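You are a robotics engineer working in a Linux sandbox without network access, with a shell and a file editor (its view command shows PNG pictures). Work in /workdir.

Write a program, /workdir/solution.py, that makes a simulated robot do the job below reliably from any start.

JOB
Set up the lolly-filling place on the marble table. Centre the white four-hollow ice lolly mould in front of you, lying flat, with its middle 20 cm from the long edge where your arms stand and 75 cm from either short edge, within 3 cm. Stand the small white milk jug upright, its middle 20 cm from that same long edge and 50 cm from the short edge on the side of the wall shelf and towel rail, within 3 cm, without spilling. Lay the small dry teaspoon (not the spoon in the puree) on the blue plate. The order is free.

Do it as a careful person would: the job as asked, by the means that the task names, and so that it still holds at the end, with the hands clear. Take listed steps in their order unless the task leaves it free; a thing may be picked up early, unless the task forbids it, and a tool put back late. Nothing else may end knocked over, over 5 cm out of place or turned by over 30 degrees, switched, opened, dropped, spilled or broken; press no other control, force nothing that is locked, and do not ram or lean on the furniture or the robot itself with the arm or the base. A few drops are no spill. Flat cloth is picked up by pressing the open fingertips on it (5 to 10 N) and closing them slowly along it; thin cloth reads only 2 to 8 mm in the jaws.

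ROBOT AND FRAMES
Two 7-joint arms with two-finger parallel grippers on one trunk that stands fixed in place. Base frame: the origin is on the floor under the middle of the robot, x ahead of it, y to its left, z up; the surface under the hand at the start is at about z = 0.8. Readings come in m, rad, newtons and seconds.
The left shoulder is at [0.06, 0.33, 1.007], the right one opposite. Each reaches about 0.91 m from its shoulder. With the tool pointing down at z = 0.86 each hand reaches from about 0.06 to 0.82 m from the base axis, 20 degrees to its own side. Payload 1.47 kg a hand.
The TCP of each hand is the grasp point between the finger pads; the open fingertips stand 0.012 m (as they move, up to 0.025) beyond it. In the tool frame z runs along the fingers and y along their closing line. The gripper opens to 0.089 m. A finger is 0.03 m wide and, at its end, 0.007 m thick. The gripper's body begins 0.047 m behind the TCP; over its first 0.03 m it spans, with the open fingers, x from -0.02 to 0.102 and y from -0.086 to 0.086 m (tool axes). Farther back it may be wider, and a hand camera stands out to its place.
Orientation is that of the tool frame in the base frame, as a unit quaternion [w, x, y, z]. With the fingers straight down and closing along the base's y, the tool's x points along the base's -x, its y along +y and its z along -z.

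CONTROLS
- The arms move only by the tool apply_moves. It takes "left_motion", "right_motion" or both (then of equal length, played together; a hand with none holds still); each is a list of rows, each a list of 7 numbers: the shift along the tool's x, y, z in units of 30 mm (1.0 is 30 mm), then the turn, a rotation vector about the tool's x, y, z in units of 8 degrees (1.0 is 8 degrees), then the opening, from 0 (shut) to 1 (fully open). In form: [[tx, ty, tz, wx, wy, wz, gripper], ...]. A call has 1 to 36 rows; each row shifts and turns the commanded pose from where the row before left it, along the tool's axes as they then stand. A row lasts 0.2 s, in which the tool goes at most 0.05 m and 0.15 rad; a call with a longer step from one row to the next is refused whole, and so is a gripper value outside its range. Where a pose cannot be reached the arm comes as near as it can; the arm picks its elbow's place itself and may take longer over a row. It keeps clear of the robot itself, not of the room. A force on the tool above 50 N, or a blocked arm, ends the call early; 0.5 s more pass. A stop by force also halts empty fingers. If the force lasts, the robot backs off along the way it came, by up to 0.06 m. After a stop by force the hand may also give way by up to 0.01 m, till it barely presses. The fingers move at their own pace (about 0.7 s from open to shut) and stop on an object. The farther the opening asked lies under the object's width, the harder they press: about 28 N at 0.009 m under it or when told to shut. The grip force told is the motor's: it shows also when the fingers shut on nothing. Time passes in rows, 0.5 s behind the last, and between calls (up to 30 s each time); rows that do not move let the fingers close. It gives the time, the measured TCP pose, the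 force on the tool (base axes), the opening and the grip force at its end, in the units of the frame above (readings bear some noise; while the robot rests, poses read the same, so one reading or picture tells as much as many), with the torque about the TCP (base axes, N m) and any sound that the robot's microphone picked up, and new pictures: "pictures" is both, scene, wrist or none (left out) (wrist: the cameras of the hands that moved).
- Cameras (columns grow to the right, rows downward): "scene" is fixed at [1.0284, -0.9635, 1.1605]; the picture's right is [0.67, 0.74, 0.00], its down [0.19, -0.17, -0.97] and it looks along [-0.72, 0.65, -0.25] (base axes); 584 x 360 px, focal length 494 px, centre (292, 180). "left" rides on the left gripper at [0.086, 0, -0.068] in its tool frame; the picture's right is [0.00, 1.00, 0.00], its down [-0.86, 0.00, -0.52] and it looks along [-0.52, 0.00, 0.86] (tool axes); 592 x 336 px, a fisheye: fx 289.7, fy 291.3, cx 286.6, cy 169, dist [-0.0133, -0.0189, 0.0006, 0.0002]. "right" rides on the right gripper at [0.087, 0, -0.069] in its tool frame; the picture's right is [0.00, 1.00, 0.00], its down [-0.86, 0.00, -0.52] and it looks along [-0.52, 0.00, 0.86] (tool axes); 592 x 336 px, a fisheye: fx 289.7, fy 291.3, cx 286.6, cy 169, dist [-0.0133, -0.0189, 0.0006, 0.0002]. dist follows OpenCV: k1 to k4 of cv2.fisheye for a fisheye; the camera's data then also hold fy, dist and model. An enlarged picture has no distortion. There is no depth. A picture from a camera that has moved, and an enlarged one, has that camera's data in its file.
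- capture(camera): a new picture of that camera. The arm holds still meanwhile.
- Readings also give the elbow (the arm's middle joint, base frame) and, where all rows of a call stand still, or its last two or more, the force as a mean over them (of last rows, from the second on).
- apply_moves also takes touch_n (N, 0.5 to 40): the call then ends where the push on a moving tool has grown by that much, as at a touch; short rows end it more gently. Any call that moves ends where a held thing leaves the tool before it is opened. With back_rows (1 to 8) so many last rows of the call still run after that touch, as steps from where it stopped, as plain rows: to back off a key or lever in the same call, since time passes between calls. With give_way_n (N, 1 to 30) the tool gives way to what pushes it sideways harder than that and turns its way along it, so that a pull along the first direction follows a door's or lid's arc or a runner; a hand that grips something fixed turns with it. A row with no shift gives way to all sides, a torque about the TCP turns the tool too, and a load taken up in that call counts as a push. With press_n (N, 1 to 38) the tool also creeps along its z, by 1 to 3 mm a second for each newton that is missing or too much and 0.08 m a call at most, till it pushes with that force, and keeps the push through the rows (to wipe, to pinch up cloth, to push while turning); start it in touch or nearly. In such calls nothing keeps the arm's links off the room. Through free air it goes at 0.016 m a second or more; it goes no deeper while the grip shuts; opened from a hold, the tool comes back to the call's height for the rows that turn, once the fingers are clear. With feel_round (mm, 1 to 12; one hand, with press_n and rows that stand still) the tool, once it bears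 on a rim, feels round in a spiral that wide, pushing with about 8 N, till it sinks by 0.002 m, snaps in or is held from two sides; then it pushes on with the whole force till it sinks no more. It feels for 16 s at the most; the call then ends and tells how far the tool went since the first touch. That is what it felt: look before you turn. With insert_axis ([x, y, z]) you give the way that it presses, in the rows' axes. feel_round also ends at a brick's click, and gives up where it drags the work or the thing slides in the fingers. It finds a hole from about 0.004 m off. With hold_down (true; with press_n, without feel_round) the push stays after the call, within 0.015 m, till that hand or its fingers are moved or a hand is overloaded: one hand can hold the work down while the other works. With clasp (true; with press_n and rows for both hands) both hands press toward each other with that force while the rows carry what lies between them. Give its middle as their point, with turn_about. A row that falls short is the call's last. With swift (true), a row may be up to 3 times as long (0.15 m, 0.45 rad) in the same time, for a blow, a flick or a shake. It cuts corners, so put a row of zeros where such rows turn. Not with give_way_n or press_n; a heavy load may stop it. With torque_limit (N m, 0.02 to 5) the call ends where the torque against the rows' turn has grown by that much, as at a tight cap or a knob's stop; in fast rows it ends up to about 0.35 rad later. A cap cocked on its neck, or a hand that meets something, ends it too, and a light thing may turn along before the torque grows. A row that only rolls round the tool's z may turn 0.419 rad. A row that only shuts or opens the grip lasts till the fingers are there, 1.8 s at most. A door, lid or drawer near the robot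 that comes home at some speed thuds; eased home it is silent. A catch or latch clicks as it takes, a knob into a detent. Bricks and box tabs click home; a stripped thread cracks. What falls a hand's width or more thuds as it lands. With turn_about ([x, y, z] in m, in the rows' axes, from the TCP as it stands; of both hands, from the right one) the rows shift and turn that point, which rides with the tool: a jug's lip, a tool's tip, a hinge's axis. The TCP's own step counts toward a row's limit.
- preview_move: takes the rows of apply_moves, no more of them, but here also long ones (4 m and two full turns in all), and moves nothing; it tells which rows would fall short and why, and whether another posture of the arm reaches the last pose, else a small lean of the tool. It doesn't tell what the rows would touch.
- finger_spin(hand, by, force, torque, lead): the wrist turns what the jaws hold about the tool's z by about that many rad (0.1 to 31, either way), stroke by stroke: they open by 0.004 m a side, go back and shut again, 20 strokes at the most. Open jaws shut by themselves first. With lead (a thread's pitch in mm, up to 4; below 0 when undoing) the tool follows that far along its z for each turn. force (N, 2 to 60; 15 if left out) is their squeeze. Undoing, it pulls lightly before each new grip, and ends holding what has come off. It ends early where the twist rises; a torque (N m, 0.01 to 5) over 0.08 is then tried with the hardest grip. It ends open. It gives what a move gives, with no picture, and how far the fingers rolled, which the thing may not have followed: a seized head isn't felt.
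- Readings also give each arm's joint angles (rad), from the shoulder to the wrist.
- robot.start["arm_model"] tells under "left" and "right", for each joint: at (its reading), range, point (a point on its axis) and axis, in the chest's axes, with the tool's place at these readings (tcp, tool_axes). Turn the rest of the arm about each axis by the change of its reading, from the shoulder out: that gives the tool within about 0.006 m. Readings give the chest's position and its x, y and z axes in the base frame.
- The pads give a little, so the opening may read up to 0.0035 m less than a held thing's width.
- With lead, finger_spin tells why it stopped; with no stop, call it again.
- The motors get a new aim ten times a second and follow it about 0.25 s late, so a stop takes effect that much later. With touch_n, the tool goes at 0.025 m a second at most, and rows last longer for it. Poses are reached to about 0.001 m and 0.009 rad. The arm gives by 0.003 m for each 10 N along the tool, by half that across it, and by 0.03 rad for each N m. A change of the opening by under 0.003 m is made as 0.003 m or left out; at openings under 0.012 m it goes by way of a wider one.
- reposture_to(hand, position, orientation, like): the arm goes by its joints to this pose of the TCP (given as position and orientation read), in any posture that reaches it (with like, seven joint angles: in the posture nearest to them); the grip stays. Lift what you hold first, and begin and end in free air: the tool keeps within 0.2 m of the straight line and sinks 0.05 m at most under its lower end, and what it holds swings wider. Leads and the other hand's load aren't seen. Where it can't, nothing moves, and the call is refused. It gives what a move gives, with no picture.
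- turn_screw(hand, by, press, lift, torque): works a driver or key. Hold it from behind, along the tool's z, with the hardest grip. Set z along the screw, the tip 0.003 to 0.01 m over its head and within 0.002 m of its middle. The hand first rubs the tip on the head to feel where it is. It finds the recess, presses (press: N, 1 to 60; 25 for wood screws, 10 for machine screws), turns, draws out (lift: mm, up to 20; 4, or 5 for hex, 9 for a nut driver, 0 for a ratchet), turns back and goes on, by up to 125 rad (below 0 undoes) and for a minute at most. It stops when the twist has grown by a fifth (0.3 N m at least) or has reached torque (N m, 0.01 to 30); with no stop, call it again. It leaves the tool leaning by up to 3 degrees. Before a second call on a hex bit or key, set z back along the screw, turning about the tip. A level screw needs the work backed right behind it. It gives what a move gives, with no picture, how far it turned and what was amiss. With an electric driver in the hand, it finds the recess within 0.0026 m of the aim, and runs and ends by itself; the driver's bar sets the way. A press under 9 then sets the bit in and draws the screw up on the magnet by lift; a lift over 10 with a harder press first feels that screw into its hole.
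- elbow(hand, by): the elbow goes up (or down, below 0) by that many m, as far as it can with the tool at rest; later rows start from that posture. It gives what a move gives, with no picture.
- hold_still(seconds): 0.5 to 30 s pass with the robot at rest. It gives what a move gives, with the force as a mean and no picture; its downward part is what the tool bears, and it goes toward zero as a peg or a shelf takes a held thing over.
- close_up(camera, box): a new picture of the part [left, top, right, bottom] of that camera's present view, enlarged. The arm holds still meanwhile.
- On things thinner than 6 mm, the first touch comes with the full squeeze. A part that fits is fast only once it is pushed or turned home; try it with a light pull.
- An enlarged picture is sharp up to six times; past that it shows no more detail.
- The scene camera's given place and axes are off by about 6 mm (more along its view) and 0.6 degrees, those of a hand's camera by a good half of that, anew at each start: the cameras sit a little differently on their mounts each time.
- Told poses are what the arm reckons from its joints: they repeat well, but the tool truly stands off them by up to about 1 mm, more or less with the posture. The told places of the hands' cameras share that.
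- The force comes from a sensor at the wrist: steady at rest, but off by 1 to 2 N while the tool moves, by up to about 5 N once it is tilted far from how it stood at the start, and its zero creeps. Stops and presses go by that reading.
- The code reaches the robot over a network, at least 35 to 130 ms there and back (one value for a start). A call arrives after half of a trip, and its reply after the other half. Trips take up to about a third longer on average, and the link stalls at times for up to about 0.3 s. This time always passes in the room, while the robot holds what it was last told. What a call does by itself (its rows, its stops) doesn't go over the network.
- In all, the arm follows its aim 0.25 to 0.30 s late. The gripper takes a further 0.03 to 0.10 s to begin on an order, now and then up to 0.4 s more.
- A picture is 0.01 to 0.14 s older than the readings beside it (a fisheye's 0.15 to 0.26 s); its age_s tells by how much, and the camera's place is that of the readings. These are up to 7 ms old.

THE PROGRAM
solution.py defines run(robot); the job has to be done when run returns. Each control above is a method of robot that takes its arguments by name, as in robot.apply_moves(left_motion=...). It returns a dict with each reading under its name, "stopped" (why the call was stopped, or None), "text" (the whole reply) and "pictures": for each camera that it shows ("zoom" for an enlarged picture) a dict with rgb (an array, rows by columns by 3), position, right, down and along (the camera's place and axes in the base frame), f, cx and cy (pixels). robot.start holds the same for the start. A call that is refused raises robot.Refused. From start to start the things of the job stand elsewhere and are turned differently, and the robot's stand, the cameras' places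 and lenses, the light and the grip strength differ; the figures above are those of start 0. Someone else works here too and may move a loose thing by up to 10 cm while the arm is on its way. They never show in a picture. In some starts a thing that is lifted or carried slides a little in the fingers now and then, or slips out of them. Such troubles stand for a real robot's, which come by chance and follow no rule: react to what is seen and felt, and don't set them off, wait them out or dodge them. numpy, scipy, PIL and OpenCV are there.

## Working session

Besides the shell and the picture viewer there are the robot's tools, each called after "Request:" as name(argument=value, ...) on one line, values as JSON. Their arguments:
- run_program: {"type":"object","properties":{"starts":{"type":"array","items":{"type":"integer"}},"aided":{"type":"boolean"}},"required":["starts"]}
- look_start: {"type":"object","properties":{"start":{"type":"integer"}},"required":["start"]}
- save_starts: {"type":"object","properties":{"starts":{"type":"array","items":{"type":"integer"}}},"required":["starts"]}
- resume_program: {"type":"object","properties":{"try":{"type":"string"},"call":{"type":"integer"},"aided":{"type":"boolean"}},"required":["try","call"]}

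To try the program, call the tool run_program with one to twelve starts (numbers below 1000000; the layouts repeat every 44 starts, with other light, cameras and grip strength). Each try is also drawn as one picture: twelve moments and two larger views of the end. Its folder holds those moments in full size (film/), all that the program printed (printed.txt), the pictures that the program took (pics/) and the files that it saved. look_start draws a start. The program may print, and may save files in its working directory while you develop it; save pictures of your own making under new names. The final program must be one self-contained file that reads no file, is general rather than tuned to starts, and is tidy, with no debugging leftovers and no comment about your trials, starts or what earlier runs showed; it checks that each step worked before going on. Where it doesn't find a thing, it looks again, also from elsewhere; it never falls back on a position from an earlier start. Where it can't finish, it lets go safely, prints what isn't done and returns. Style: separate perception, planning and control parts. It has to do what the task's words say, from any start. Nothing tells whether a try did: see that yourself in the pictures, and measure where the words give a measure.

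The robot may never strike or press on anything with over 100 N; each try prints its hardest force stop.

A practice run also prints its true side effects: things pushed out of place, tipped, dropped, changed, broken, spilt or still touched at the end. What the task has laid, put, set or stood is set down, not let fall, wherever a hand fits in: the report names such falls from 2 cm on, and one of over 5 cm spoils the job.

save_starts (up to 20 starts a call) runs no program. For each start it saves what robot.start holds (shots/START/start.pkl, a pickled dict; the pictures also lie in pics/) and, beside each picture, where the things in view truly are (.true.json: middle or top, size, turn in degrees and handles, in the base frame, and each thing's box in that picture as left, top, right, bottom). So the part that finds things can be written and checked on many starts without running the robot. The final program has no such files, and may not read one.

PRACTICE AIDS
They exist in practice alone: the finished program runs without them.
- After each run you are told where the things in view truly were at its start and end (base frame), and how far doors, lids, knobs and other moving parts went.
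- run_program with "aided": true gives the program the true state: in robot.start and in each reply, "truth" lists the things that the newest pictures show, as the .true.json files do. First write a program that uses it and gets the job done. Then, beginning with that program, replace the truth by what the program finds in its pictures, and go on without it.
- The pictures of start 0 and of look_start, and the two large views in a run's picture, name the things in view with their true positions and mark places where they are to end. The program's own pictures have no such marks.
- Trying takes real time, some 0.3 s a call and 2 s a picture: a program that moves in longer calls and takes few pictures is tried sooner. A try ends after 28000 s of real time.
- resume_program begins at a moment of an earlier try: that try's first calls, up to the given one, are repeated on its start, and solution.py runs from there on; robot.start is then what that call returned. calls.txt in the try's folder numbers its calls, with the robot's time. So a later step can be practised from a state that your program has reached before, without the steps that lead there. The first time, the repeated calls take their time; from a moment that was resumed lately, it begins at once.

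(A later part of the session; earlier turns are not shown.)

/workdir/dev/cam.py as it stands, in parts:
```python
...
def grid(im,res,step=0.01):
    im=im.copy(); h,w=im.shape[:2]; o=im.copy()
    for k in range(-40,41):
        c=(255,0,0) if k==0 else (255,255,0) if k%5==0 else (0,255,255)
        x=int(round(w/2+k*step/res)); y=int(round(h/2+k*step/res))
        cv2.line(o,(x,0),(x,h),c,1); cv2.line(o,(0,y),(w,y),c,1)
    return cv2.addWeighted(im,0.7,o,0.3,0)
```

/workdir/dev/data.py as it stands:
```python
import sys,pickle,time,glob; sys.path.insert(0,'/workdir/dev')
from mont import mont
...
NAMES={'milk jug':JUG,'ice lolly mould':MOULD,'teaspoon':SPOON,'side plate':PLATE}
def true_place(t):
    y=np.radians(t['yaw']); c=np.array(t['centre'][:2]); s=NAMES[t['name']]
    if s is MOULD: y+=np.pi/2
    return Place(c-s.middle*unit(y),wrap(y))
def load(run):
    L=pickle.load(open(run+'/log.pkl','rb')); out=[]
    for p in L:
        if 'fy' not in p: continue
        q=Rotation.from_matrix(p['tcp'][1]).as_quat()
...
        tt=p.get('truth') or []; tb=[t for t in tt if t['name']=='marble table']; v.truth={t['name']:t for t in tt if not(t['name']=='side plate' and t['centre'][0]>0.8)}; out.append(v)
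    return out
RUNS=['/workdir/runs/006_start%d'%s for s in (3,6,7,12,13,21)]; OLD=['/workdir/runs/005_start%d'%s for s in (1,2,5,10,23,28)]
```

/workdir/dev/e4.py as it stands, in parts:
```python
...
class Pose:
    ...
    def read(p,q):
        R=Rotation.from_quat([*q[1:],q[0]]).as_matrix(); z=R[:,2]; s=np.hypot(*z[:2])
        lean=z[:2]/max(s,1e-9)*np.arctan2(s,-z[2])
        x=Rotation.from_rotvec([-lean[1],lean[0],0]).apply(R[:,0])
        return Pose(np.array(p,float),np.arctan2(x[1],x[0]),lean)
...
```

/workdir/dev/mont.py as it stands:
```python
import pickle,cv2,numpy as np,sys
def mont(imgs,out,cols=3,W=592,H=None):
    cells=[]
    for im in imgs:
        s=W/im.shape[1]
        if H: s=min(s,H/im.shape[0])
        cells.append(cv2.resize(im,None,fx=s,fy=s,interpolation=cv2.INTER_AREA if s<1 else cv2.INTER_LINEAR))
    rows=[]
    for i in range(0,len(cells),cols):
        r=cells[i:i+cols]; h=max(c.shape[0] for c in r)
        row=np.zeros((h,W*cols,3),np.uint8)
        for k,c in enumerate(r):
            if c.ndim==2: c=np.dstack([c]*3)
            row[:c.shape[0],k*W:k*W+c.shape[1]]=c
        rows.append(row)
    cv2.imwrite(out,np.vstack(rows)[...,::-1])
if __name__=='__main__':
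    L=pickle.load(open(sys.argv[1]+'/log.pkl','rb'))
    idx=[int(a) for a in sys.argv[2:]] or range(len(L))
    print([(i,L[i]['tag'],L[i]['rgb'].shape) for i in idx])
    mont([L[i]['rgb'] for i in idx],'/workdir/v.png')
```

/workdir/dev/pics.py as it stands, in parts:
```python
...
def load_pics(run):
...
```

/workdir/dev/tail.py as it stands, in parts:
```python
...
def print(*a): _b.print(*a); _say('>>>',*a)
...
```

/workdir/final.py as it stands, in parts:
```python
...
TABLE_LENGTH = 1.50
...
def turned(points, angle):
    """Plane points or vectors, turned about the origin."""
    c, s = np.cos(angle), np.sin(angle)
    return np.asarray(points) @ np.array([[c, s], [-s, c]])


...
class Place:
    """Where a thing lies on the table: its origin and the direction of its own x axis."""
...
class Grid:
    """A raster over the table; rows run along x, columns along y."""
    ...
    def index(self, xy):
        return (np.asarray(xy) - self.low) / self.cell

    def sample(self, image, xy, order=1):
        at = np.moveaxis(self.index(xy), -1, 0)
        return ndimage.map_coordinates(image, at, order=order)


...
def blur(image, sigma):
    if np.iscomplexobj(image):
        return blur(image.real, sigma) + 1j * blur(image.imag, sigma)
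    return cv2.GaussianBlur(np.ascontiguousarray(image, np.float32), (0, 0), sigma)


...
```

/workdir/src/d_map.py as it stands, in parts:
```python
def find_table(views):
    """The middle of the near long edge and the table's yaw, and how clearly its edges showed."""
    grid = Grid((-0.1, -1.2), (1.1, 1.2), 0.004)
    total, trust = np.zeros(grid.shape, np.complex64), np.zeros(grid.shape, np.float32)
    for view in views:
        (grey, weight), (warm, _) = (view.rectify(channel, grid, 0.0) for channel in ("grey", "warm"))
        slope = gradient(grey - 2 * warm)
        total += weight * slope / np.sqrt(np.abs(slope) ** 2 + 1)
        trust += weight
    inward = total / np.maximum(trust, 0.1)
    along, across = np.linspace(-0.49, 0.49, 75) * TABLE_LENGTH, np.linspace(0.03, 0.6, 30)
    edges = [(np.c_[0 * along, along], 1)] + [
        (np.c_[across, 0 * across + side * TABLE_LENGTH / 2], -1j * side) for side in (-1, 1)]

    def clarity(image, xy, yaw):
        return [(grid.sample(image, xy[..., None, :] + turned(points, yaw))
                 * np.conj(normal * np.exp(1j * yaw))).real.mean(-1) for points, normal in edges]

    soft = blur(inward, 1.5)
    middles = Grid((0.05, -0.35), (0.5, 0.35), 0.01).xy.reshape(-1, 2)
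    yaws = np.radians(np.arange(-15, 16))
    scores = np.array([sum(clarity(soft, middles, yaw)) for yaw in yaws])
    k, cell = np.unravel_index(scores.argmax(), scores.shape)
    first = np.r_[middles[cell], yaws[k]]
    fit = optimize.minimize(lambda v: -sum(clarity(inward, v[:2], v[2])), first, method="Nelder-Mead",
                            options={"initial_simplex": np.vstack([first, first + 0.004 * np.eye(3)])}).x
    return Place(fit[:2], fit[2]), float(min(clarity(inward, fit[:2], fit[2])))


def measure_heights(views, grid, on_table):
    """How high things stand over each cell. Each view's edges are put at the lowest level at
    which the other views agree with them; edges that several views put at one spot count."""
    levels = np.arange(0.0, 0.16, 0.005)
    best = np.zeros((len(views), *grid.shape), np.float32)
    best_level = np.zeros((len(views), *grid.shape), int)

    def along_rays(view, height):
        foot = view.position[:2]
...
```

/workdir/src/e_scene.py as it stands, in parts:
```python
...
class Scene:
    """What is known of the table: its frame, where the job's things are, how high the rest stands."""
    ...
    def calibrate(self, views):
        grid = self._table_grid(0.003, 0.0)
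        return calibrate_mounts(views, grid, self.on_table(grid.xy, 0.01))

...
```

```bash
cd /workdir && cat src/e_scene.py src/f_plan.py
```

```text
SURE_MATCH = 0.50     # the score from which one close picture settles where a thing is
LIKELY_MATCH = 0.30   # the same for several pictures from different sides


class Scene:
    """What is known of the table: its frame, where the job's things are, how high the rest stands."""

    def __init__(self, table):
        self.table = table
        self.places, self.scores = {}, {}
        self.grid = self._table_grid(0.004, 0.06)
        self.clutter = np.zeros(self.grid.shape)

    def _table_grid(self, cell, border):
        corners = self.table.point(box_points(0, WORK_DEPTH, -TABLE_LENGTH / 2, TABLE_LENGTH / 2, 2.0))
        return Grid(corners.min(0) - border, corners.max(0) + border, cell)

    def on_table(self, xy, margin=0.0):
        x, y = np.moveaxis(self.table.local(xy), -1, 0)
        return (x > margin) & (x < WORK_DEPTH) & (np.abs(y) < TABLE_LENGTH / 2 - margin)

    def calibrate(self, views):
        grid = self._table_grid(0.003, 0.0)
        return calibrate_mounts(views, grid, self.on_table(grid.xy, 0.01))

    def take_stock(self, views):
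        """Find the job's things anywhere on the table, and map everything else."""
        self.clutter = measure_heights(views, self.grid, self.on_table(self.grid.xy, 0.02))
        self.places = {}
        grid = self._table_grid(0.0025, 0.1)
        for shape in (PLATE, MOULD, JUG, SPOON):
            if self._pick_match(shape, views, grid, self.on_table(grid.xy, 0.03), LIKELY_MATCH):
                own = self.cover(shape, 0.025) & (self.clutter < shape.height + 0.02)
                shadow = self.cover(shape, 0.07) & (ndimage.maximum_filter(self.clutter * ~own, 5) < 0.012)
                self.clutter[own | shadow] = 0.0

    def find_near(self, shape, views, least, radius=0.14):
        """Find a thing again around its last place; tells whether it was found."""
        return self._pick_match(shape, views, *self._window(shape, radius), least)

    def is_unmoved(self, shape, view):
        """Whether a picture from just above a thing still shows it at its place."""
        grid, allowed = self._window(shape, 0.13)
        matcher = Matcher(shape, [view], grid, self._floor(shape))
        score, place = matcher.refine(self.places[shape])
        rival, _ = matcher.candidates(allowed, 2)[0]
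        return self.places[shape].agrees(place, 0.02, 0.006, 0.15) and score > max(rival - 0.1, 0.4 * self.scores[shape])

    def _window(self, shape, radius):
        centre = self.places[shape].xy
        size = radius + shape.radius + 0.04
        grid = Grid(centre - size, centre + size, 0.002)
        return grid, (np.linalg.norm(grid.xy - centre, axis=-1) < radius) & self.on_table(grid.xy, 0.02)

    def _floor(self, shape):
        on_plate = (shape is SPOON and {SPOON, PLATE} <= set(self.places)
                    and norm(self.places[SPOON].xy - self.places[PLATE].xy) < PLATE.radius)
        return 0.007 if on_plate else 0.0

    def _pick_match(self, shape, views, grid, allowed, least):
        """Note the candidate whose edges and colour fit best, if they fit well enough."""
        candidates = Matcher(shape, views, grid, self._floor(shape)).candidates(allowed, 6)
        score, place = max(((score - self._colour_misfit(shape, views, place), place) for score, place in candidates),
                           key=lambda candidate: candidate[0])
        if score >= least:
            self.places[shape], self.scores[shape] = place, score
        return score >= least

    def _colour_misfit(self, shape, views, place):
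        bare = self.on_table(self.grid.xy, 0.02) & ~self.cover(PLATE, 0.02) & (self.clutter == 0)
        bare = self.grid.xy[bare][::20]
        misfits = [0.0]
        for view in views:
            marble, own = view.values("blue", bare, 0.0), view.values("blue", place.point(shape.footprint), 0.7 * shape.height)
            if len(marble) > 20:
                misfits += list(np.abs(own - np.median(marble) - shape.tint))
        return max(np.mean(misfits) - 0.2, 0.0) * 2

    def cover(self, shape, margin=0.0):
        """The cells under a thing, or within a margin of it."""
        if shape not in self.places:
            return np.zeros(self.grid.shape, bool)
        free = np.ones(self.grid.shape, np.uint8)
        cells = np.rint(self.grid.index(self.places[shape].point(shape.footprint))).astype(int)
        free[tuple(np.clip(cells, 0, np.array(self.grid.shape) - 1).T)] = 0
        return cv2.distanceTransform(free, cv2.DIST_L2, 5) * self.grid.cell < margin + 0.006

    def heights(self, *without):
        """How high things stand over each cell, leaving out the given ones."""
        others = [self.cover(shape) * shape.height for shape in self.places if shape not in without]
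        return np.max([self.clutter, *others], axis=0)

# ======================================================================================
# Planning
# ======================================================================================

HOVER = 0.14          # height over a grasp from which the hand looks, comes and goes
FULL_STRETCH = 0.632  # the farthest that the wrist goes from the shoulder
WRIST_TURN = 2.55     # how far the hand may turn from pointing its camera away from the shoulder
MAP_NOISE = 0.012     # heights up to this may be no more than a shadow
OVERFLY = 0.035       # things up to this height may be carried over; higher ones are gone round


@dataclass(frozen=True)
class Handling:
    """How a thing is taken and carried. The hand's heading lies along the thing's x axis."""
    opening: float    # of the jaws on the way down
    squeeze: float    # the opening asked for the grip
    width: tuple      # what the jaws may read when they hold it
    points: tuple     # x of the spots to grip, best first; only the first suits a leaning hand
    depth: float      # height of the fingertips in the grip; 0 is found by touch
    pitch: int        # the most that the hand may lean along the thing, in degrees
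    roll: int         # the same across it
    looks: tuple      # heights over the grasp at which the aim is checked
    lift: float       # clearance under it on the way
    speed: float
    guard: float = None   # the push that stops a carry


HANDLING = {
    SPOON: Handling(0.022, 0.0, (0.0012, 0.013), (0.008, -0.012, -0.03), 0.0, 25, 30, (0.06, 0.02), 0.010, 0.10),
    MOULD: Handling(0.040, 0.0, (0.010, 0.030), (0.0,), 0.012, 30, 6, (0.07, 0.028), 0.014, 0.08),
    JUG: Handling(0.089, 0.05, (0.055, 0.075), (0.0,), 0.075, 15, 0, (0.075, 0.045), 0.014, 0.025, 4.0),
}


@dataclass(frozen=True)
class Grasp:
    side: str
    choice: tuple   # tells this way of gripping from the others
    pose: Pose      # as if the thing lay on the bare table
    floor: float    # the height of what it may lie on
    cost: float


@dataclass(frozen=True)
class Transfer:
    grasp: Grasp
    route: list     # (place, lift) from where the thing lies to where it is set down
    final: bool     # whether that is its goal, rather than a spot for the other hand to take over
    cost: float


def shoulder(side):
    return np.array([0.06, 0.33 * SIDES[side], 1.007])


def azimuth(side, position):
    offset = position[..., :2] - shoulder(side)[:2]
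    return np.arctan2(offset[..., 1], offset[..., 0])


def stretch(side, position, fingers):
    """The wrist's distance from the shoulder, for TCP positions and the fingers' direction."""
    back = shoulder(side) - (position - 0.247 * fingers)
    along = back @ fingers
    return np.hypot(np.linalg.norm(back - along[..., None] * fingers, axis=-1) - 0.076, along)


def within_reach(side, pose, spare=0.0):
    """Whether the arm reaches a pose, and the hover above it; pose.p may be many positions."""
    fingers = pose.axes[:, 2]
    far = np.maximum(stretch(side, pose.p, fingers), stretch(side, pose.raised(HOVER).p, fingers))
    return (far < FULL_STRETCH - spare) & (np.abs(wrap(pose.heading - azimuth(side, pose.p))) < WRIST_TURN)


def hand_points(pose, opening):
    """Points on the hand's underside, as x, y and height; the first twelve are the fingertips."""
    half, tip = opening / 2, fingertip_reach(opening)
    tips = [(x, sign * y, tip) for x in (-0.015, 0, 0.015) for sign in (-1, 1) for y in (half, half + 0.007)]
    links = [(x, sign * (half + 0.032), tip - 0.03) for x in (-0.02, 0, 0.02) for sign in (-1, 1)]
    body = [(x, y, -0.029) for x, y in box_points(-0.02, 0.102, -0.04, 0.04, 0.02)]
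    housing = [(x, y, -0.045) for x, y in box_points(-0.035, 0.035, -0.08, 0.08, 0.025)]
    return pose.p - [0, 0, TABLE_Z] + np.array(tips + links + body + housing) @ pose.axes.T


def intrusion(scene, heights, points):
    """How far the deepest of some points lies under the top of what stands there."""
    return float((scene.grid.sample(heights, points[:, :2], 0) - points[:, 2]).max())


def grasp_pose(handling, place, x, flip, pitch, roll):
    heading = place.yaw + flip
    pose = Pose(np.zeros(3), heading, turned(np.radians([pitch, roll]), heading))
    drop = np.abs(pose.axes[2, :2]) @ [0.015, handling.opening / 2 + 0.007]
    tips = np.r_[place.point((x, 0.0)), TABLE_Z + max(handling.depth + drop / 2, drop)]
    return replace(pose, p=tips - fingertip_reach(handling.opening) * pose.axes[:, 2])


def grasp_options(scene, shape, failures):
    """For each arm and each way round, the best grasp that it reaches with the hand clear."""
    handling, place = HANDLING[shape], scene.places[shape]
    heights = scene.heights(shape)
    bases = (PLATE, MOULD) if shape is SPOON else ()
    floors = sum(scene.cover(base) * base.height for base in bases) + np.zeros(scene.grid.shape)
    leans = sorted((0.02 * abs(pitch) + 0.07 * abs(roll) + 0.003 * roll ** 2, pitch, roll)
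                   for pitch in range(-handling.pitch, handling.pitch + 1, 5)
                   for roll in range(-handling.roll, handling.roll + 1, 3))
    for side, flip in itertools.product(SIDES, (0.0, np.pi)):
        options = []
        for rank, x in enumerate(handling.points):
            choice = (side, flip, x)
            for cost, pitch, roll in leans[:1] if rank else leans:
                pose = grasp_pose(handling, place, x, flip, pitch, roll)
                if not within_reach(side, pose):
                    continue
                tips = hand_points(pose, handling.opening)[:12, :2]
                floor = float(scene.grid.sample(floors, tips, 0).max())
                spot_floor = float(scene.grid.sample(floors, place.point([(x, 0.0)]), 0)[0])
                if intrusion(scene, heights, hand_points(pose.raised(floor), handling.opening)) < MAP_NOISE:
                    twist = abs(wrap(pose.heading - azimuth(side, pose.p)))
                    cost += 0.3 * rank + 0.05 * twist + 20 * floor + 60 * (floor - spot_floor) + failures[choice]
                    options.append(Grasp(side, choice, pose, floor, cost))
                    break
        if options:
            yield min(options, key=lambda grasp: grasp.cost)


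def goal_point(scene, shape):
    """Where a thing's middle is to be. The wall shelf and towel rail are on the robot's right."""
    if shape is SPOON:
        return scene.places[PLATE].xy
    return scene.table.point((0.20, 0.0 if shape is MOULD else 0.50 - TABLE_LENGTH / 2))


def is_done(scene, shape):
    if shape not in scene.places or (shape is SPOON and PLATE not in scene.places):
        return False
    middle = scene.places[shape].point((shape.middle / 2, 0.0))
    return norm(middle - goal_point(scene, shape)) < (0.028 if shape is SPOON else 0.013)


def goal_places(scene, shape):
    """The (place, cost) options at a thing's goal. The goal comes half way between the middle of its
    body and that of its whole outline; the mould is best laid square to the table's edge."""
    first = scene.table.yaw if shape is MOULD else scene.places[shape].yaw
    for step in range(24):
        yaw = first + step * np.pi / 12
        askew = shape is MOULD and step % 12 != 0
        yield Place(goal_point(scene, shape) - shape.middle / 2 * unit(yaw), yaw), 1.0 * askew


class RouteMap:
    """The cheapest ways to carry a gripped thing over a lattice of shifts and turns. They keep low
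    and over bare table where they can, so that a thing that slips comes to no harm."""
    STEP, TURN = 0.02, np.pi / 12

    def __init__(self, scene, shape, grasp):
        self.scene, self.shape, self.grasp = scene, shape, grasp
        self.source, self.handling = scene.places[shape], HANDLING[shape]
        hand = hand_points(grasp.pose, self.handling.opening)
        outline = shape.footprint[::3 if len(shape.footprint) > 200 else 1]
        self.load = np.vstack([np.c_[outline, np.zeros(len(outline))], np.c_[self.source.local(hand[:, :2]), hand[:, 2]]])

        self.heights = np.where(scene.on_table(scene.grid.xy), scene.heights(shape), OVERFLY + 0.01)
        widened = ndimage.maximum_filter(self.heights, 7)
        self.tall = np.where(widened > OVERFLY, widened, 0.0)
        self.low = np.where(ndimage.maximum_filter(self.heights, 15) > OVERFLY, 0.0, widened)

        cells = np.floor((self.source.xy - scene.grid.low) / self.STEP)
        self.lattice = Grid(self.source.xy - cells * self.STEP, scene.grid.xy[-1, -1], self.STEP)
        self.turns = self.TURN * np.arange(-12, 13)
        self._spread()

    def _obstruction(self, xy, yaw):
        """The height to be cleared at these places, and how many points run into something tall."""
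        at = xy[..., None, :] + turned(self.load[:, :2], yaw)
        low, tall = (self.scene.grid.sample(image, at, 0) - self.load[:, 2] for image in (self.low, self.tall))
        return low.max(-1).clip(0), (tall > self.handling.lift).sum(-1)

    def _toll(self, turn, overlap_allowed):
        """The cost of a metre's way at each lattice point, with the thing turned so far."""
        pose = self.grasp.pose.carried(self.source, Place(np.zeros(2), self.source.yaw + turn))
        pose = replace(pose, p=pose.p + np.dstack([self.lattice.xy, np.zeros(self.lattice.shape)]))
        distance = np.linalg.norm(pose.p[..., :2] - shoulder(self.grasp.side)[:2], axis=-1)
        usable = within_reach(self.grasp.side, pose, -0.004) & self.scene.on_table(self.lattice.xy)
        height, overlap = np.zeros((2, *self.lattice.shape))
        height[usable], overlap[usable] = self._obstruction(self.lattice.xy[usable], self.source.yaw + turn)
        toll = (height / 0.008) ** 2 + 5 * (overlap > 0) + overlap + 100 * (0.24 - distance).clip(0)
        return np.where(usable & (overlap <= overlap_allowed), 1 + toll / 2 + blur(toll, 1.5) / 2, np.inf)

    def _spread(self):
        _, overlap = self._obstruction(self.source.xy, self.source.yaw)
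        toll = np.array([self._toll(turn, overlap + 4) for turn in self.turns])
        self.nodes = np.arange(toll.size).reshape(toll.shape)
        starts, ends, costs = [], [], []
        for step in list(itertools.product((-1, 0, 1), repeat=3))[14:]:
            here, there = (tuple(slice(max(0, sign * s), n + min(0, sign * s)) for s, n in zip(step, toll.shape))
                           for sign in (-1, 1))
            length = norm(np.multiply(step, [self.TURN * self.shape.radius, self.STEP, self.STEP]))
            cost = length * (toll[here] + toll[there]) / 2
            open_way = np.isfinite(cost)
            starts.append(self.nodes[here][open_way])
            ends.append(self.nodes[there][open_way])
            costs.append(cost[open_way])
        graph = sparse.csr_matrix((np.concatenate(costs), (np.concatenate(starts), np.concatenate(ends))), (toll.size,) * 2)
        self.costs, self.before = dijkstra(graph, False, self._node(self.source), return_predecessors=True)

    def _node(self, place):
        turn = np.abs(self.turns - wrap(place.yaw - self.source.yaw)).argmin()
        cell = np.clip(np.rint(self.lattice.index(place.xy)).astype(int), 0, np.array(self.lattice.shape) - 1)
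        return self.nodes[(turn, *cell)]

    def _has_room(self, place, heights, floor):
        points = np.c_[place.point(self.load[:, :2]), self.load[:, 2] + floor]
        return intrusion(self.scene, heights, points) < MAP_NOISE + 0.004

    def to_goal(self):
        """The best transfer straight to the thing's goal, or None."""
        heights = self.scene.heights(self.shape, *([PLATE] if self.shape is SPOON else []))
        options = [(self.costs[self._node(place)] + extra, place) for place, extra in goal_places(self.scene, self.shape)
                   if self._has_room(place, heights, 0.005 if self.shape is SPOON else 0.0)]
        cost, place = min(options, key=lambda option: option[0], default=(np.inf, None))
        return Transfer(self.grasp, self._route(place), True, self.grasp.cost + cost) if np.isfinite(cost) else None

    def to_handover(self):
        """The best transfer to an open spot from which an upright hand can go on to the goal, or None."""
        goal, xy = goal_point(self.scene, self.shape), self.lattice.xy
        down = np.array([0.0, 0.0, -1.0])
        spots = np.dstack([xy, np.full(self.lattice.shape, self.grasp.pose.p[2] + HOVER)])
        handy = np.zeros(self.lattice.shape, bool)
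        for side in SIDES:
            if stretch(side, np.r_[goal, spots[0, 0, 2]], down) < FULL_STRETCH:
                handy |= stretch(side, spots, down) < FULL_STRETCH - 0.04
        room = ndimage.distance_transform_edt(self.heights < MAP_NOISE) * self.scene.grid.cell
        room = self.scene.grid.sample(room, xy) - self.shape.radius
        usable = handy & (room > 0.015) & (np.linalg.norm(xy - self.source.xy, axis=-1) > 0.06)
        onward = 2.5 + np.linalg.norm(xy - goal, axis=-1) + 10 * (0.06 - room).clip(0)
        costs = self.costs.reshape(self.nodes.shape) + np.where(usable, onward, np.inf)
        turn, *cell = np.unravel_index(costs.argmin(), costs.shape)
        if not np.isfinite(costs.min()):
            return None
        place = Place(xy[tuple(cell)].astype(float), self.source.yaw + self.turns[turn])
        return Transfer(self.grasp, self._route(place), False, self.grasp.cost + costs.min())

    def _route(self, target):
        steps, node = [], self._node(target)
        while node >= 0:
            turn, *cell = np.unravel_index(node, self.nodes.shape)
            steps.append([*self.lattice.xy[tuple(cell)], self.source.yaw + self.turns[turn]])
            node = self.before[node]
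        steps[0] = [*target.xy, steps[0][2] + wrap(target.yaw - steps[0][2])]
        steps = np.array([[*self.source.xy, self.source.yaw]] + steps[-2:0:-1] + steps[:1])
        for _ in range(3):
            steps[1:-1] = (steps[:-2] + 2 * steps[1:-1] + steps[2:]) / 4
        height, overlap = np.array([self._obstruction(step[:2], step[2]) for step in steps], float).T
        lifts = ndimage.maximum_filter1d(height, 3) + self.handling.lift * np.where(overlap > 12, 0.4, 1.0)
        return [(Place(step[:2], step[2]), lift) for step, lift in zip(steps, lifts)]


def plan_transfer(scene, shape, failures):
    """The best way to bring a thing to its goal or nearer to it, or None."""
    best = None
    for grasp in sorted(grasp_options(scene, shape, failures), key=lambda grasp: grasp.cost):
        if best and grasp.cost > best.grasp.cost + (1.0 if best.final else 2.0):
            break
        routes = RouteMap(scene, shape, grasp)
        for transfer in (routes.to_goal(), routes.to_handover()):
            if transfer and (best is None or transfer.cost < best.cost):
                best = transfer
    return best


def camera_pose(position, heading, lean):
    pose = Pose(np.zeros(3), np.radians(heading), np.radians(lean) * unit(np.radians(heading)))
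    return replace(pose, p=np.array(position) - pose.axes @ [0.086, 0.0, -0.068])


def survey_poses(side, shift=(0.0, 0.0, 0.0)):
    """Poses from which an arm sees its half of the table; the first two show the near part."""
    s = SIDES[side]
    stations = [((0.34, 0.20, 1.22), -90, 25), ((0.42, 0.12, 1.30), 0, 20), ((0.62, 0.10, 1.30), 0, 31),
                ((0.72, 0.42, 1.27), 0, 34), ((0.58, 0.30, 1.17), 90, 12), ((0.42, 0.55, 1.30), 0, 20)]
    return [camera_pose(np.add(position, shift) * [1, s, 1], heading * s, lean) for position, heading, lean in stations]


def viewing_poses(side, xy):
    """Poses that show one spot of the table from three sides."""
    outward = azimuth(side, xy)
    for turn in (-1.3, 0.0, 1.3):
        for lean in np.radians(np.arange(0, 45, 5)):
            pose = Pose(np.zeros(3), outward + turn, lean * unit(outward))
            pose = replace(pose, p=np.r_[xy, TABLE_Z] - 0.23 * pose.axes[:, 2])
            if stretch(side, pose.p, pose.axes[:, 2]) < FULL_STRETCH:
                yield pose
                break


def parking_pose(side):
    return Pose(np.array([0.33, 0.58 * SIDES[side], 1.10]), 0.7 * SIDES[side])
```

```bash
cd /workdir && cat src/g_control.py src/h_job.py; cat dev/tail.py dev/pics.py dev/t11.py; ls runs
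```

```text
# ======================================================================================
# Control
# ======================================================================================

FULL_OPENING = 0.089
ROW_TIME, ROW_SHIFT, ROW_TURN, MOST_ROWS = 0.2, 0.03, np.radians(8), 36


class Setback(Exception):
    """A step did not work; the hand withdraws and the thing is looked at anew."""


class Arm:
    def __init__(self, robot, side):
        self.robot, self.side = robot, side
        self.reply = robot.start
        self.asked_opening = FULL_OPENING
        self.mount = np.zeros(6)

    def reading(self, name):
        return self.reply[f"{self.side}_{name}"]

    @property
    def pose(self):
        return Pose.from_reading(self.reading("position"), self.reading("orientation"))

    def is_at(self, goal):
        return norm(self.pose.p - goal.p) < 0.005 and norm(self.pose.axes - goal.axes) < 0.06

    def _play(self, rows, touch=None):
        rows = [[*map(float, row), float(self.asked_opening / FULL_OPENING)] for row in rows]
        options = {"touch_n": touch} if touch else {}
        self.reply = self.robot.apply_moves(**{f"{self.side}_motion": rows}, **options)
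        return self.reply["stopped"]

    def follow(self, poses, speed, touch=None):
        """Go through the poses, easing in and out; gives the reason if the move was stopped."""
        here = self.pose
        middle = azimuth(self.side, here.p) + SIDES[self.side] * self.reading("joint angles")[6]
        knots = [[*here.p, middle + wrap(here.heading - middle), *here.lean]]
        for pose in poses:
            outward = azimuth(self.side, pose.p)
            knots.append([*pose.p, outward + wrap(pose.heading - outward), *pose.lean])
        knots = np.array(knots)
        steps = np.diff(knots, axis=0)
        turns = np.abs(steps[:, 3]) + np.linalg.norm(steps[:, 4:], axis=1)
        times = np.maximum(np.linalg.norm(steps[:, :3], axis=1) / speed, turns / min(0.65, 7 * speed))
        clock = np.r_[0, np.cumsum(times + 1e-6)] / ROW_TIME
        calls = int(np.ceil(clock[-1] / (MOST_ROWS - 4)))
        share = clock[-1] / calls
        count = int(np.ceil(share)) + (0 if speed < 0.015 else 3)
        pace = np.minimum(np.minimum(np.arange(count) + 1, count - np.arange(count)), 1 if speed < 0.015 else 4)
        for call in range(calls):
            moments = share * (call + np.r_[0, np.cumsum(pace)] / pace.sum())
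            states = np.array([np.interp(moments, clock, column) for column in knots.T]).T
            way = [Pose(state[:3], state[3], state[4:]) for state in states]
            rows = [[*a.axes.T @ (b.p - a.p) / ROW_SHIFT, *Rotation.from_matrix(a.axes.T @ b.axes).as_rotvec() / ROW_TURN]
                    for a, b in zip(way, way[1:])]
            if self._play(rows, touch):
                break
        return self.reply["stopped"]

    def move(self, goal, speed, touch=None):
        return self.follow([goal], speed, touch)

    def travel(self, goal, opening=None):
        """Go through free air, over everything on the table; tells whether the goal was reached."""
        self.asked_opening = opening or self.asked_opening
        for _ in range(2):
            if norm(self.pose.p - goal.p) < 0.001 and self.is_at(goal):
                break
            if self.move(goal, 0.2):
                self.move(self.pose.raised(0.03), 0.05)
                return False
            if self.is_at(goal):
                break
        return self.is_at(goal)

    def grip(self, opening):
        """Drive the jaws to an opening; gives the opening that they reached."""
        self.asked_opening = opening
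        self._play(np.zeros((5, 6)))
        return self.reading("opening")

    def touch_down(self, depth, force):
        """Sink gently, by the depth at most; tells whether something was touched."""
        return bool(self.move(self.pose.raised(-depth), 0.008, force))

    def look(self):
        picture = self.robot.capture(camera=self.side)["pictures"][self.side]
        return View(picture, self.side, self.pose, self.reading("opening"), self.mount)


class Hand:
    """One arm taking, carrying and setting down one thing. Each step raises Setback if it fails."""

    def __init__(self, arm, shape, grasp):
        self.arm, self.handling, self.grasp = arm, HANDLING[shape], grasp

    @property
    def holds(self):
        least, most = self.handling.width
        return least < self.arm.reading("opening") < most and self.arm.asked_opening == self.handling.squeeze

    def sink_to(self, height):
        goal = self.grasp.pose.raised(self.grasp.floor + height)
        clear = height >= self.handling.looks[0]
        if self.arm.move(goal, 0.08 if clear else 0.025, None if clear else 4.0) or not self.arm.is_at(goal):
            raise Setback("the hand did not get down to it")

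    def take(self):
        if self.handling.depth == 0:
            self._feel_for_floor()
        else:
            self.arm.move(self.grasp.pose, 0.02, 4.0)
            if self.arm.pose.p[2] > self.grasp.pose.p[2] + 0.005:
                raise Setback("the fingers met something on the way down")
        self.arm.grip(self.handling.squeeze)
        if not self.holds:
            raise Setback(f"the jaws closed to {1000 * self.arm.reading('opening'):.0f} mm, which is not its width")

    def _feel_for_floor(self):
        """Bring the fingertips just over what the thing lies on. A hand that leans sideways has one
        finger higher, so it closes most of the way and sinks again."""
        self._touch_and_ease_off(self.arm.pose.p[2] - self.grasp.pose.p[2] + 0.005)
        if abs(self.grasp.pose.axes[2, 1]) > 0.08:
            self.arm.grip(0.013)
            self._touch_and_ease_off(0.008)

    def _touch_and_ease_off(self, depth):
        if not self.arm.touch_down(depth, 3.0):
            raise Setback("the fingertips did not find the table")
        self.arm.move(self.arm.pose.raised(0.001), 0.01)

    def carry(self, poses):
        """Lift the thing and take it along the poses."""
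        lifted = self.arm.pose
        lifted = lifted.raised(max(poses[0].p[2] - lifted.p[2], 0.004))
        self._go([lifted], 0.03, None)
        self._go(poses[1:], self.handling.speed, self.handling.guard)

    def _go(self, poses, speed, guard):
        stopped = self.arm.follow(poses, speed, guard)
        if not self.holds or "left the tool" in (stopped or ""):
            raise Setback("it slipped out of the fingers")
        if stopped or not self.arm.is_at(poses[-1]):
            raise Setback("the carry was stopped short")

    def shift(self, by):
        self._go([replace(self.arm.pose, p=self.arm.pose.p + [*by, 0.0])], 0.06, None)

    def let_go(self):
        """Set down whatever is still held, open the jaws and rise clear."""
        if self.holds:
            self.arm.touch_down(max(self.arm.pose.p[2] - self.grasp.pose.p[2], 0.0) + 0.006, 3.5)
        if self.arm.asked_opening != self.handling.opening:
            self.arm.grip(self.handling.opening)
        rise = self.grasp.pose.p[2] + HOVER - self.arm.pose.p[2]
        if rise > 0.005:
            self.arm.move(self.arm.pose.raised(rise), 0.08)

# ======================================================================================
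# The job
# ======================================================================================

ORDER = (SPOON, MOULD, JUG)
GOALS = {SPOON: "the teaspoon is not on the blue plate", MOULD: "the mould is not at its place",
         JUG: "the jug is not at its place"}
SURVEY_SHIFTS = ((0.0, 0.0, 0.0), (0.03, 0.08, -0.05))
ROUNDS, GOES_PER_ROUND = 3, 10


class Job:
    def __init__(self, robot):
        self.arms = {side: Arm(robot, side) for side in SIDES}
        self.scene = None
        self.failures = {shape: Counter() for shape in ORDER}

    # ---- looking ----

    def park(self, *sides):
        for side in sides:
            self.arms[side].travel(parking_pose(side), FULL_OPENING)

    def arm_alone(self, side):
        """An arm, once the other one is out of its way."""
        self.park(*(other for other in SIDES if other != side))
        return self.arms[side]

    def gather(self, poses_for):
        views = []
        for side in SIDES:
            arm = self.arm_alone(side)
            for pose in poses_for(side):
                arm.travel(pose, FULL_OPENING)
                views.append(arm.look())
        return views

    def find_frame(self, views):
        """Find the table and calibrate the hand cameras on it."""
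        table, clarity = find_table(views)
        if clarity > 0.25:
            for side, mount in Scene(table).calibrate(views).items():
                self.arms[side].mount = mount
            self.scene = Scene(find_table(views)[0])

    def survey(self):
        """Look over the whole table, and again from other spots if anything is missing."""
        for shift in SURVEY_SHIFTS:
            views = self.gather(lambda side: survey_poses(side, shift))
            if self.scene is None:
                self.find_frame(views)
            if self.scene is not None:
                self.scene.take_stock(views)
                if len(self.scene.places) == len(ORDER) + 1:
                    return

    def look_for(self, shape, arm):
        """Find a thing from above; failing that from several sides, then all over the table."""
        if self.scene.find_near(shape, [arm.look()], SURE_MATCH):
            return
        print(f"{shape.name}: not made out from above, looking from other sides")
        views = []
        for pose in viewing_poses(arm.side, self.scene.places[shape].xy):
            arm.travel(pose, FULL_OPENING)
            views.append(arm.look())
        if len(views) < 2 or not self.scene.find_near(shape, views, LIKELY_MATCH, 0.18):
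            self.survey()

    def check_all(self):
        """Look once more at where everything now stands."""
        views = self.gather(lambda side: survey_poses(side)[:2])
        if not all(shape in self.scene.places and self.scene.find_near(shape, views, LIKELY_MATCH) for shape in (PLATE, *ORDER)):
            self.survey()

    # ---- moving things ----

    def can_plan(self, shape):
        return shape in self.scene.places and (shape is not SPOON or PLATE in self.scene.places)

    def aim(self, shape):
        """Hover over a thing until a look bears out its place; gives the transfer, or None."""
        for _ in range(6):
            transfer = plan_transfer(self.scene, shape, self.failures[shape]) if self.can_plan(shape) else None
            if transfer is None or is_done(self.scene, shape):
                return None
            grasp, believed = transfer.grasp, self.scene.places[shape]
            arm, hover = self.arm_alone(grasp.side), grasp.pose.raised(HOVER)
            if not arm.travel(hover, HANDLING[shape].opening):
                self.failures[shape][grasp.choice] += 3.0
                continue
            self.look_for(shape, arm)
            seen = self.scene.places.get(shape)
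            if seen and believed.agrees(seen, 0.012, 0.012, 0.12):
                grasp = replace(grasp, pose=grasp.pose.carried(believed, seen))
                if not arm.is_at(hover):
                    self.arm_alone(grasp.side).travel(grasp.pose.raised(HOVER), HANDLING[shape].opening)
                return replace(transfer, grasp=grasp)
        return None

    def bring(self, shape, transfer):
        """One go at a transfer. It ends with the hand empty and the thing seen anew."""
        grasp, source = transfer.grasp, self.scene.places[shape]
        arm = self.arms[grasp.side]
        hand, taken = Hand(arm, shape, grasp), False
        try:
            for height in hand.handling.looks:
                hand.sink_to(height)
                if not self.scene.is_unmoved(shape, arm.look()):
                    raise Setback("it does not show where it was")
            hand.take()
            taken = True
            hand.carry([grasp.pose.carried(source, place).raised(lift) for place, lift in transfer.route])
            if shape is SPOON and transfer.final:
                self.centre_over_plate(hand)
        except Setback as setback:
            print(f"{shape.name}: {setback}")
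            self.failures[shape][grasp.choice] += 0.05 if taken else 0.25
        finally:
            hand.let_go()
        turn = arm.pose.heading - grasp.pose.heading
        self.scene.places[shape] = Place(arm.pose.p[:2] + turned(source.xy - grasp.pose.p[:2], turn), wrap(source.yaw + turn))
        self.look_for(shape, arm)
        if shape is SPOON and is_done(self.scene, shape):
            self.look_for(PLATE, self.arm_alone(arm.side))

    def centre_over_plate(self, hand):
        believed = self.scene.places[PLATE]
        if not self.scene.find_near(PLATE, [hand.arm.look()], LIKELY_MATCH):
            raise Setback("the plate does not show under it")
        offset = self.scene.places[PLATE].xy - believed.xy
        if norm(offset) > 0.01:
            hand.shift(offset)

    def settle(self, shape):
        for _ in range(GOES_PER_ROUND):
            transfer = None if is_done(self.scene, shape) else self.aim(shape)
            if transfer is None:
                return
            self.bring(shape, transfer)

    def work(self):
        self.survey()
        for _ in range(ROUNDS if self.scene else 0):
            for shape in ORDER:
                self.settle(shape)
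            self.check_all()
            if not self.undone():
                return

    def undone(self):
        return [GOALS[shape] for shape in ORDER if self.scene is None or not is_done(self.scene, shape)]


def run(robot):
    job = Job(robot)
    try:
        job.work()
        job.park(*SIDES)
    except robot.Refused as refusal:
        print(f"Stopped, since a move was refused: {refusal}")
    undone = job.undone()
    print("Not done: " + "; ".join(undone) + "." if undone else "The mould, the jug and the teaspoon are in place.")


# ---- dev tracing ----
import time as _t
_OUT=open('trace.txt','w')
def _say(*a): __builtins__['print'](*a,file=_OUT,flush=True) if isinstance(__builtins__,dict) else __builtins__.print(*a,file=_OUT,flush=True)
import builtins as _b
def print(*a): _b.print(*a); _say('>>>',*a)
np.set_printoptions(suppress=True,precision=4)
def _wrap(cls,name,f):
    old=getattr(cls,name)
    def new(s,*a,**k):
        r=old(s,*a,**k); f(s,r,*a,**k); return r
    setattr(cls,name,new)
_wrap(Arm,'follow',lambda s,r,poses,speed,touch=None:_say(s.side,'to',np.round(poses[-1].p,4),'v',speed,'t',touch,'err',s.pose.p-poses[-1].p,(r or '')[:60],s.reading('ft_force'),s.reading('opening'),'q7',s.reading('joint angles')[6],'elb',s.reading('elbow')[2],s.reply['clock'],s.reply.get('sound','')))
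_wrap(Arm,'grip',lambda s,r,w:_say('grip',w,r,s.reading('ft_force')))
_N=[0]
def _lk(s,r): _N[0]+=1; _say('  look',_N[0],s.side)
_wrap(Arm,'look',_lk)
_wrap(Scene,'_pick_match',lambda s,r,shape,views,*a:_say('  match',shape.name,len(views),r,shape in s.places and (round(float(s.scores[shape]),2),s.places[shape].xy,round(np.degrees(s.places[shape].yaw)))))
_wrap(Matcher,'candidates',lambda s,r,*a:_say('    cand',[(round(float(c[0]),2),np.round(c[1].xy,3).tolist(),round(np.degrees(c[1].yaw))) for c in r[:3]]))
_wrap(Scene,'is_unmoved',lambda s,r,shape,v:_say('  unmoved',r))
_wrap(Job,'bring',lambda s,r,*a:_say('== end of go'))
_pt=plan_transfer
def plan_transfer(scene,shape,f):
    P=_pt(scene,shape,f)
    _say('PLAN',shape.name,P and (P.grasp.choice,np.degrees(turned(P.grasp.pose.lean,-P.grasp.pose.heading)),'floor',P.grasp.floor,round(float(P.grasp.cost),2),P.final,round(float(P.cost),2),P.route[-1][0].xy,round(np.degrees(P.route[-1][0].yaw)),max(l for _,l in P.route)))
    return P
exec(open('/workdir/dev/data.py').read())
import json,os,re
np.set_printoptions(suppress=True,precision=4)
def load_pics(run):
    out=[]; op={}; opens=[]
    if os.path.exists(run+'/trace.txt'):
        for l in open(run+'/trace.txt'):
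            m=re.match(r'(left|right) to .*\] ([\d.]+) q7',l)
            if m: op[m[1]]=float(m[2])
            m=re.match(r'  look \d+ (\w+)',l)
            if m: opens.append(op[m[1]])
    for k,f in enumerate([f for f in sorted(glob.glob(run+'/pics/*.json')) if not os.path.basename(f).startswith('000')]):
        p=json.load(open(f)); p['rgb']=cv2.imread(f[:-4]+'png')[...,::-1].copy(); side='left' if 'left' in f else 'right'
        C=np.array([p[k] for k in ('right','down','along')]).T; T=np.array([[0,1,0],[-0.857,0,-0.515],[-0.515,0,0.857]]).T
        R=Rotation.from_matrix(C@np.linalg.inv(T)); q=R.as_quat()
        v=View(p,side,Pose.from_reading(np.array(p['position'])-R.apply([0.0865,0,-0.0685]),[q[3],*q[:3]]),opens[k] if k<len(opens) else 0.089,np.zeros(6)); v.rgb=p['rgb']; out.append(v)
    return out
exec(open('/workdir/dev/pics.py').read())
np.set_printoptions(precision=2,linewidth=200)
TB={0:(0.6,-0.05),2:(0.7,0.1),10:(0.7,-0.05),12:(0.6,0),21:(0.7,0.1),23:(0.65,0.15),3:(0.6,0.05)}
ims=[]
for run in sorted(glob.glob('/workdir/runs/009*')):
    V=load_pics(run)[:12]; tb=np.array(TB[int(run.split('start')[1])]); print(run)
    g=Grid(tb-[0.55,0.9],tb+[0.3,0.9],0.004)
    for ch in ('grey','warm'):
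        tot=0;W=0
        for v in V:
            im,w=v.rectify(ch,g,0); s=gradient(im); tot=tot+w*s; W=W+w
        S=tot/np.maximum(W,0.1); ims.append((np.clip(np.abs(S)*300,0,255)).astype(np.uint8)[::-1,::-1])
        d=np.arange(-0.016,0.017,0.004); al=np.linspace(-0.72,0.72,70); ac=np.linspace(-0.39,0.18,30)
        print(' ',ch,'near',np.array([g.sample(S,tb+np.c_[0*al-0.42+e,al]).real.mean() for e in d]),'R',np.array([g.sample(S,tb+np.c_[ac,0*ac-0.75+e]).imag.mean() for e in d]),'L',-np.array([g.sample(S,tb+np.c_[ac,0*ac+0.75-e]).imag.mean() for e in d]))
mont(ims,'v.png',4,400)
003_start0
004_start0
005_start1
005_start10
005_start2
005_start23
005_start28
005_start5
006_start12
006_start13
006_start21
006_start3
006_start6
006_start7
007_start3
008_start5
009_start0
009_start10
009_start12
009_start2
009_start21
009_start23
```

```bash
cd /workdir && python3 - <<'EOF'
s=open('src/d_map.py').read()
a=s.index("    along, across = np.linspace(-0.49")
b=s.index("def measure_heights")
new='''    along, across = np.linspace(-0.49, 0.49, 75) * TABLE_LENGTH, np.linspace(0.03, 0.6, 30)
    edges = [(np.c_[0 * along, along], np.array([1, 0]))] + [
        (np.c_[across, 0 * across + side * TABLE_LENGTH / 2], np.array([0, -side])) for side in (-1, 1)]

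    def clarity(image, edge, xy, yaw):
        points, normal = (turned(part, yaw) for part in edge)
        return (grid.sample(image, xy[..., None, :] + points) * complex(normal[0], -normal[1])).real.mean(-1)

    soft = blur(inward, 2.5)
    middles = Grid((0.05, -0.35), (0.5, 0.35), 0.01).xy.reshape(-1, 2)
    yaws = np.radians(np.arange(-15, 16))
    scores = np.array([sum(clarity(soft, edge, middles, yaw) for edge in edges) for yaw in yaws])
    k, cell = np.unravel_index(scores.argmax(), scores.shape)

    offsets, fits = np.arange(-0.025, 0.0255, 0.001), []
    for yaw in yaws[k] + np.radians(np.arange(-1.2, 1.25, 0.1)):
        profiles = np.array([clarity(inward, edge, middles[cell] + np.outer(offsets, turned(edge[1], yaw)), yaw)
                             for edge in edges])
        near, right, left = offsets[profiles.argmax(1)]
        fits.append((profiles.max(1), Place(middles[cell] + turned((near, (right - left) / 2), yaw), yaw)))
    peaks, table = max(fits, key=lambda fit: fit[0] @ (2, 1, 1))
    return table, float(peaks.min())


'''
open('src/d_map.py','w').write(s[:a]+new+s[b:])
EOF
cat dev/data.py | head -30
cat > dev/t12.py <<'EOF'
exec(open('/workdir/dev/pics.py').read())
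import time
TB={0:(0.6,-0.05),2:(0.7,0.1),10:(0.7,-0.05),12:(0.6,0),21:(0.7,0.1),23:(0.65,0.15),3:(0.6,0.05)}
for run in sorted(glob.glob('/workdir/runs/009*')):
    V=load_pics(run)[:12]; tb=np.array(TB[int(run.split('start')[1])])-[0.42,0]
    t=time.time();T,c=find_table(V); t=time.time()-t
    Scene(T).calibrate(V); T2,c2=find_table(V)
    print(run,(T.xy-tb)*1000,round(np.degrees(T.yaw),2),round(c,2),'|',(T2.xy-tb)*1000,round(np.degrees(T2.yaw),2),round(c2,2),round(t,2))
EOF
python3 dev/t12.py
```

```text
import sys,pickle,time,glob; sys.path.insert(0,'/workdir/dev')
from mont import mont
exec(''.join(open(f).read() for f in sorted(glob.glob('/workdir/src/[a-f]_*.py'))))
NAMES={'milk jug':JUG,'ice lolly mould':MOULD,'teaspoon':SPOON,'side plate':PLATE}
def true_place(t):
    y=np.radians(t['yaw']); c=np.array(t['centre'][:2]); s=NAMES[t['name']]
    if s is MOULD: y+=np.pi/2
    return Place(c-s.middle*unit(y),wrap(y))
def load(run):
    L=pickle.load(open(run+'/log.pkl','rb')); out=[]
    for p in L:
        if 'fy' not in p: continue
        q=Rotation.from_matrix(p['tcp'][1]).as_quat()
        v=View(p,p['hand'],Pose.from_reading(p['tcp'][0],[q[3],*q[:3]]),p['opening'],np.zeros(6)); v.tag=p['tag']; v.rgb=p['rgb']; v.opening=p['opening']
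        tt=p.get('truth') or []; tb=[t for t in tt if t['name']=='marble table']; v.truth={t['name']:t for t in tt if not(t['name']=='side plate' and t['centre'][0]>0.8)}; out.append(v)
    return out
RUNS=['/workdir/runs/006_start%d'%s for s in (3,6,7,12,13,21)]; OLD=['/workdir/runs/005_start%d'%s for s in (1,2,5,10,23,28)]
/workdir/runs/009_start0 [ 4.     -2.0003] 0.0 0.61 | [-4.     -2.0003] 0.0 0.7 1.24
/workdir/runs/009_start10 [-3.9947 -1.0212] 0.3 0.5 | [-4.     -0.0003] 0.0 0.65 1.12
/workdir/runs/009_start12 [-6.9739  2.5102] 0.2 0.5 | [-4.     -2.0003] 0.0 0.55 1.11
/workdir/runs/009_start2 [-4.      1.9996] 0.0 0.8 | [-4.      1.9996] 0.0 0.8 1.21
/workdir/runs/009_start21 [-4.     -0.0004] 0.0 0.79 | [-4.     -2.0004] 0.0 0.79 1.23
/workdir/runs/009_start23 [-2.      1.9995] 0.0 0.79 | [-2.     -0.0005] 0.0 0.82 1.11
```

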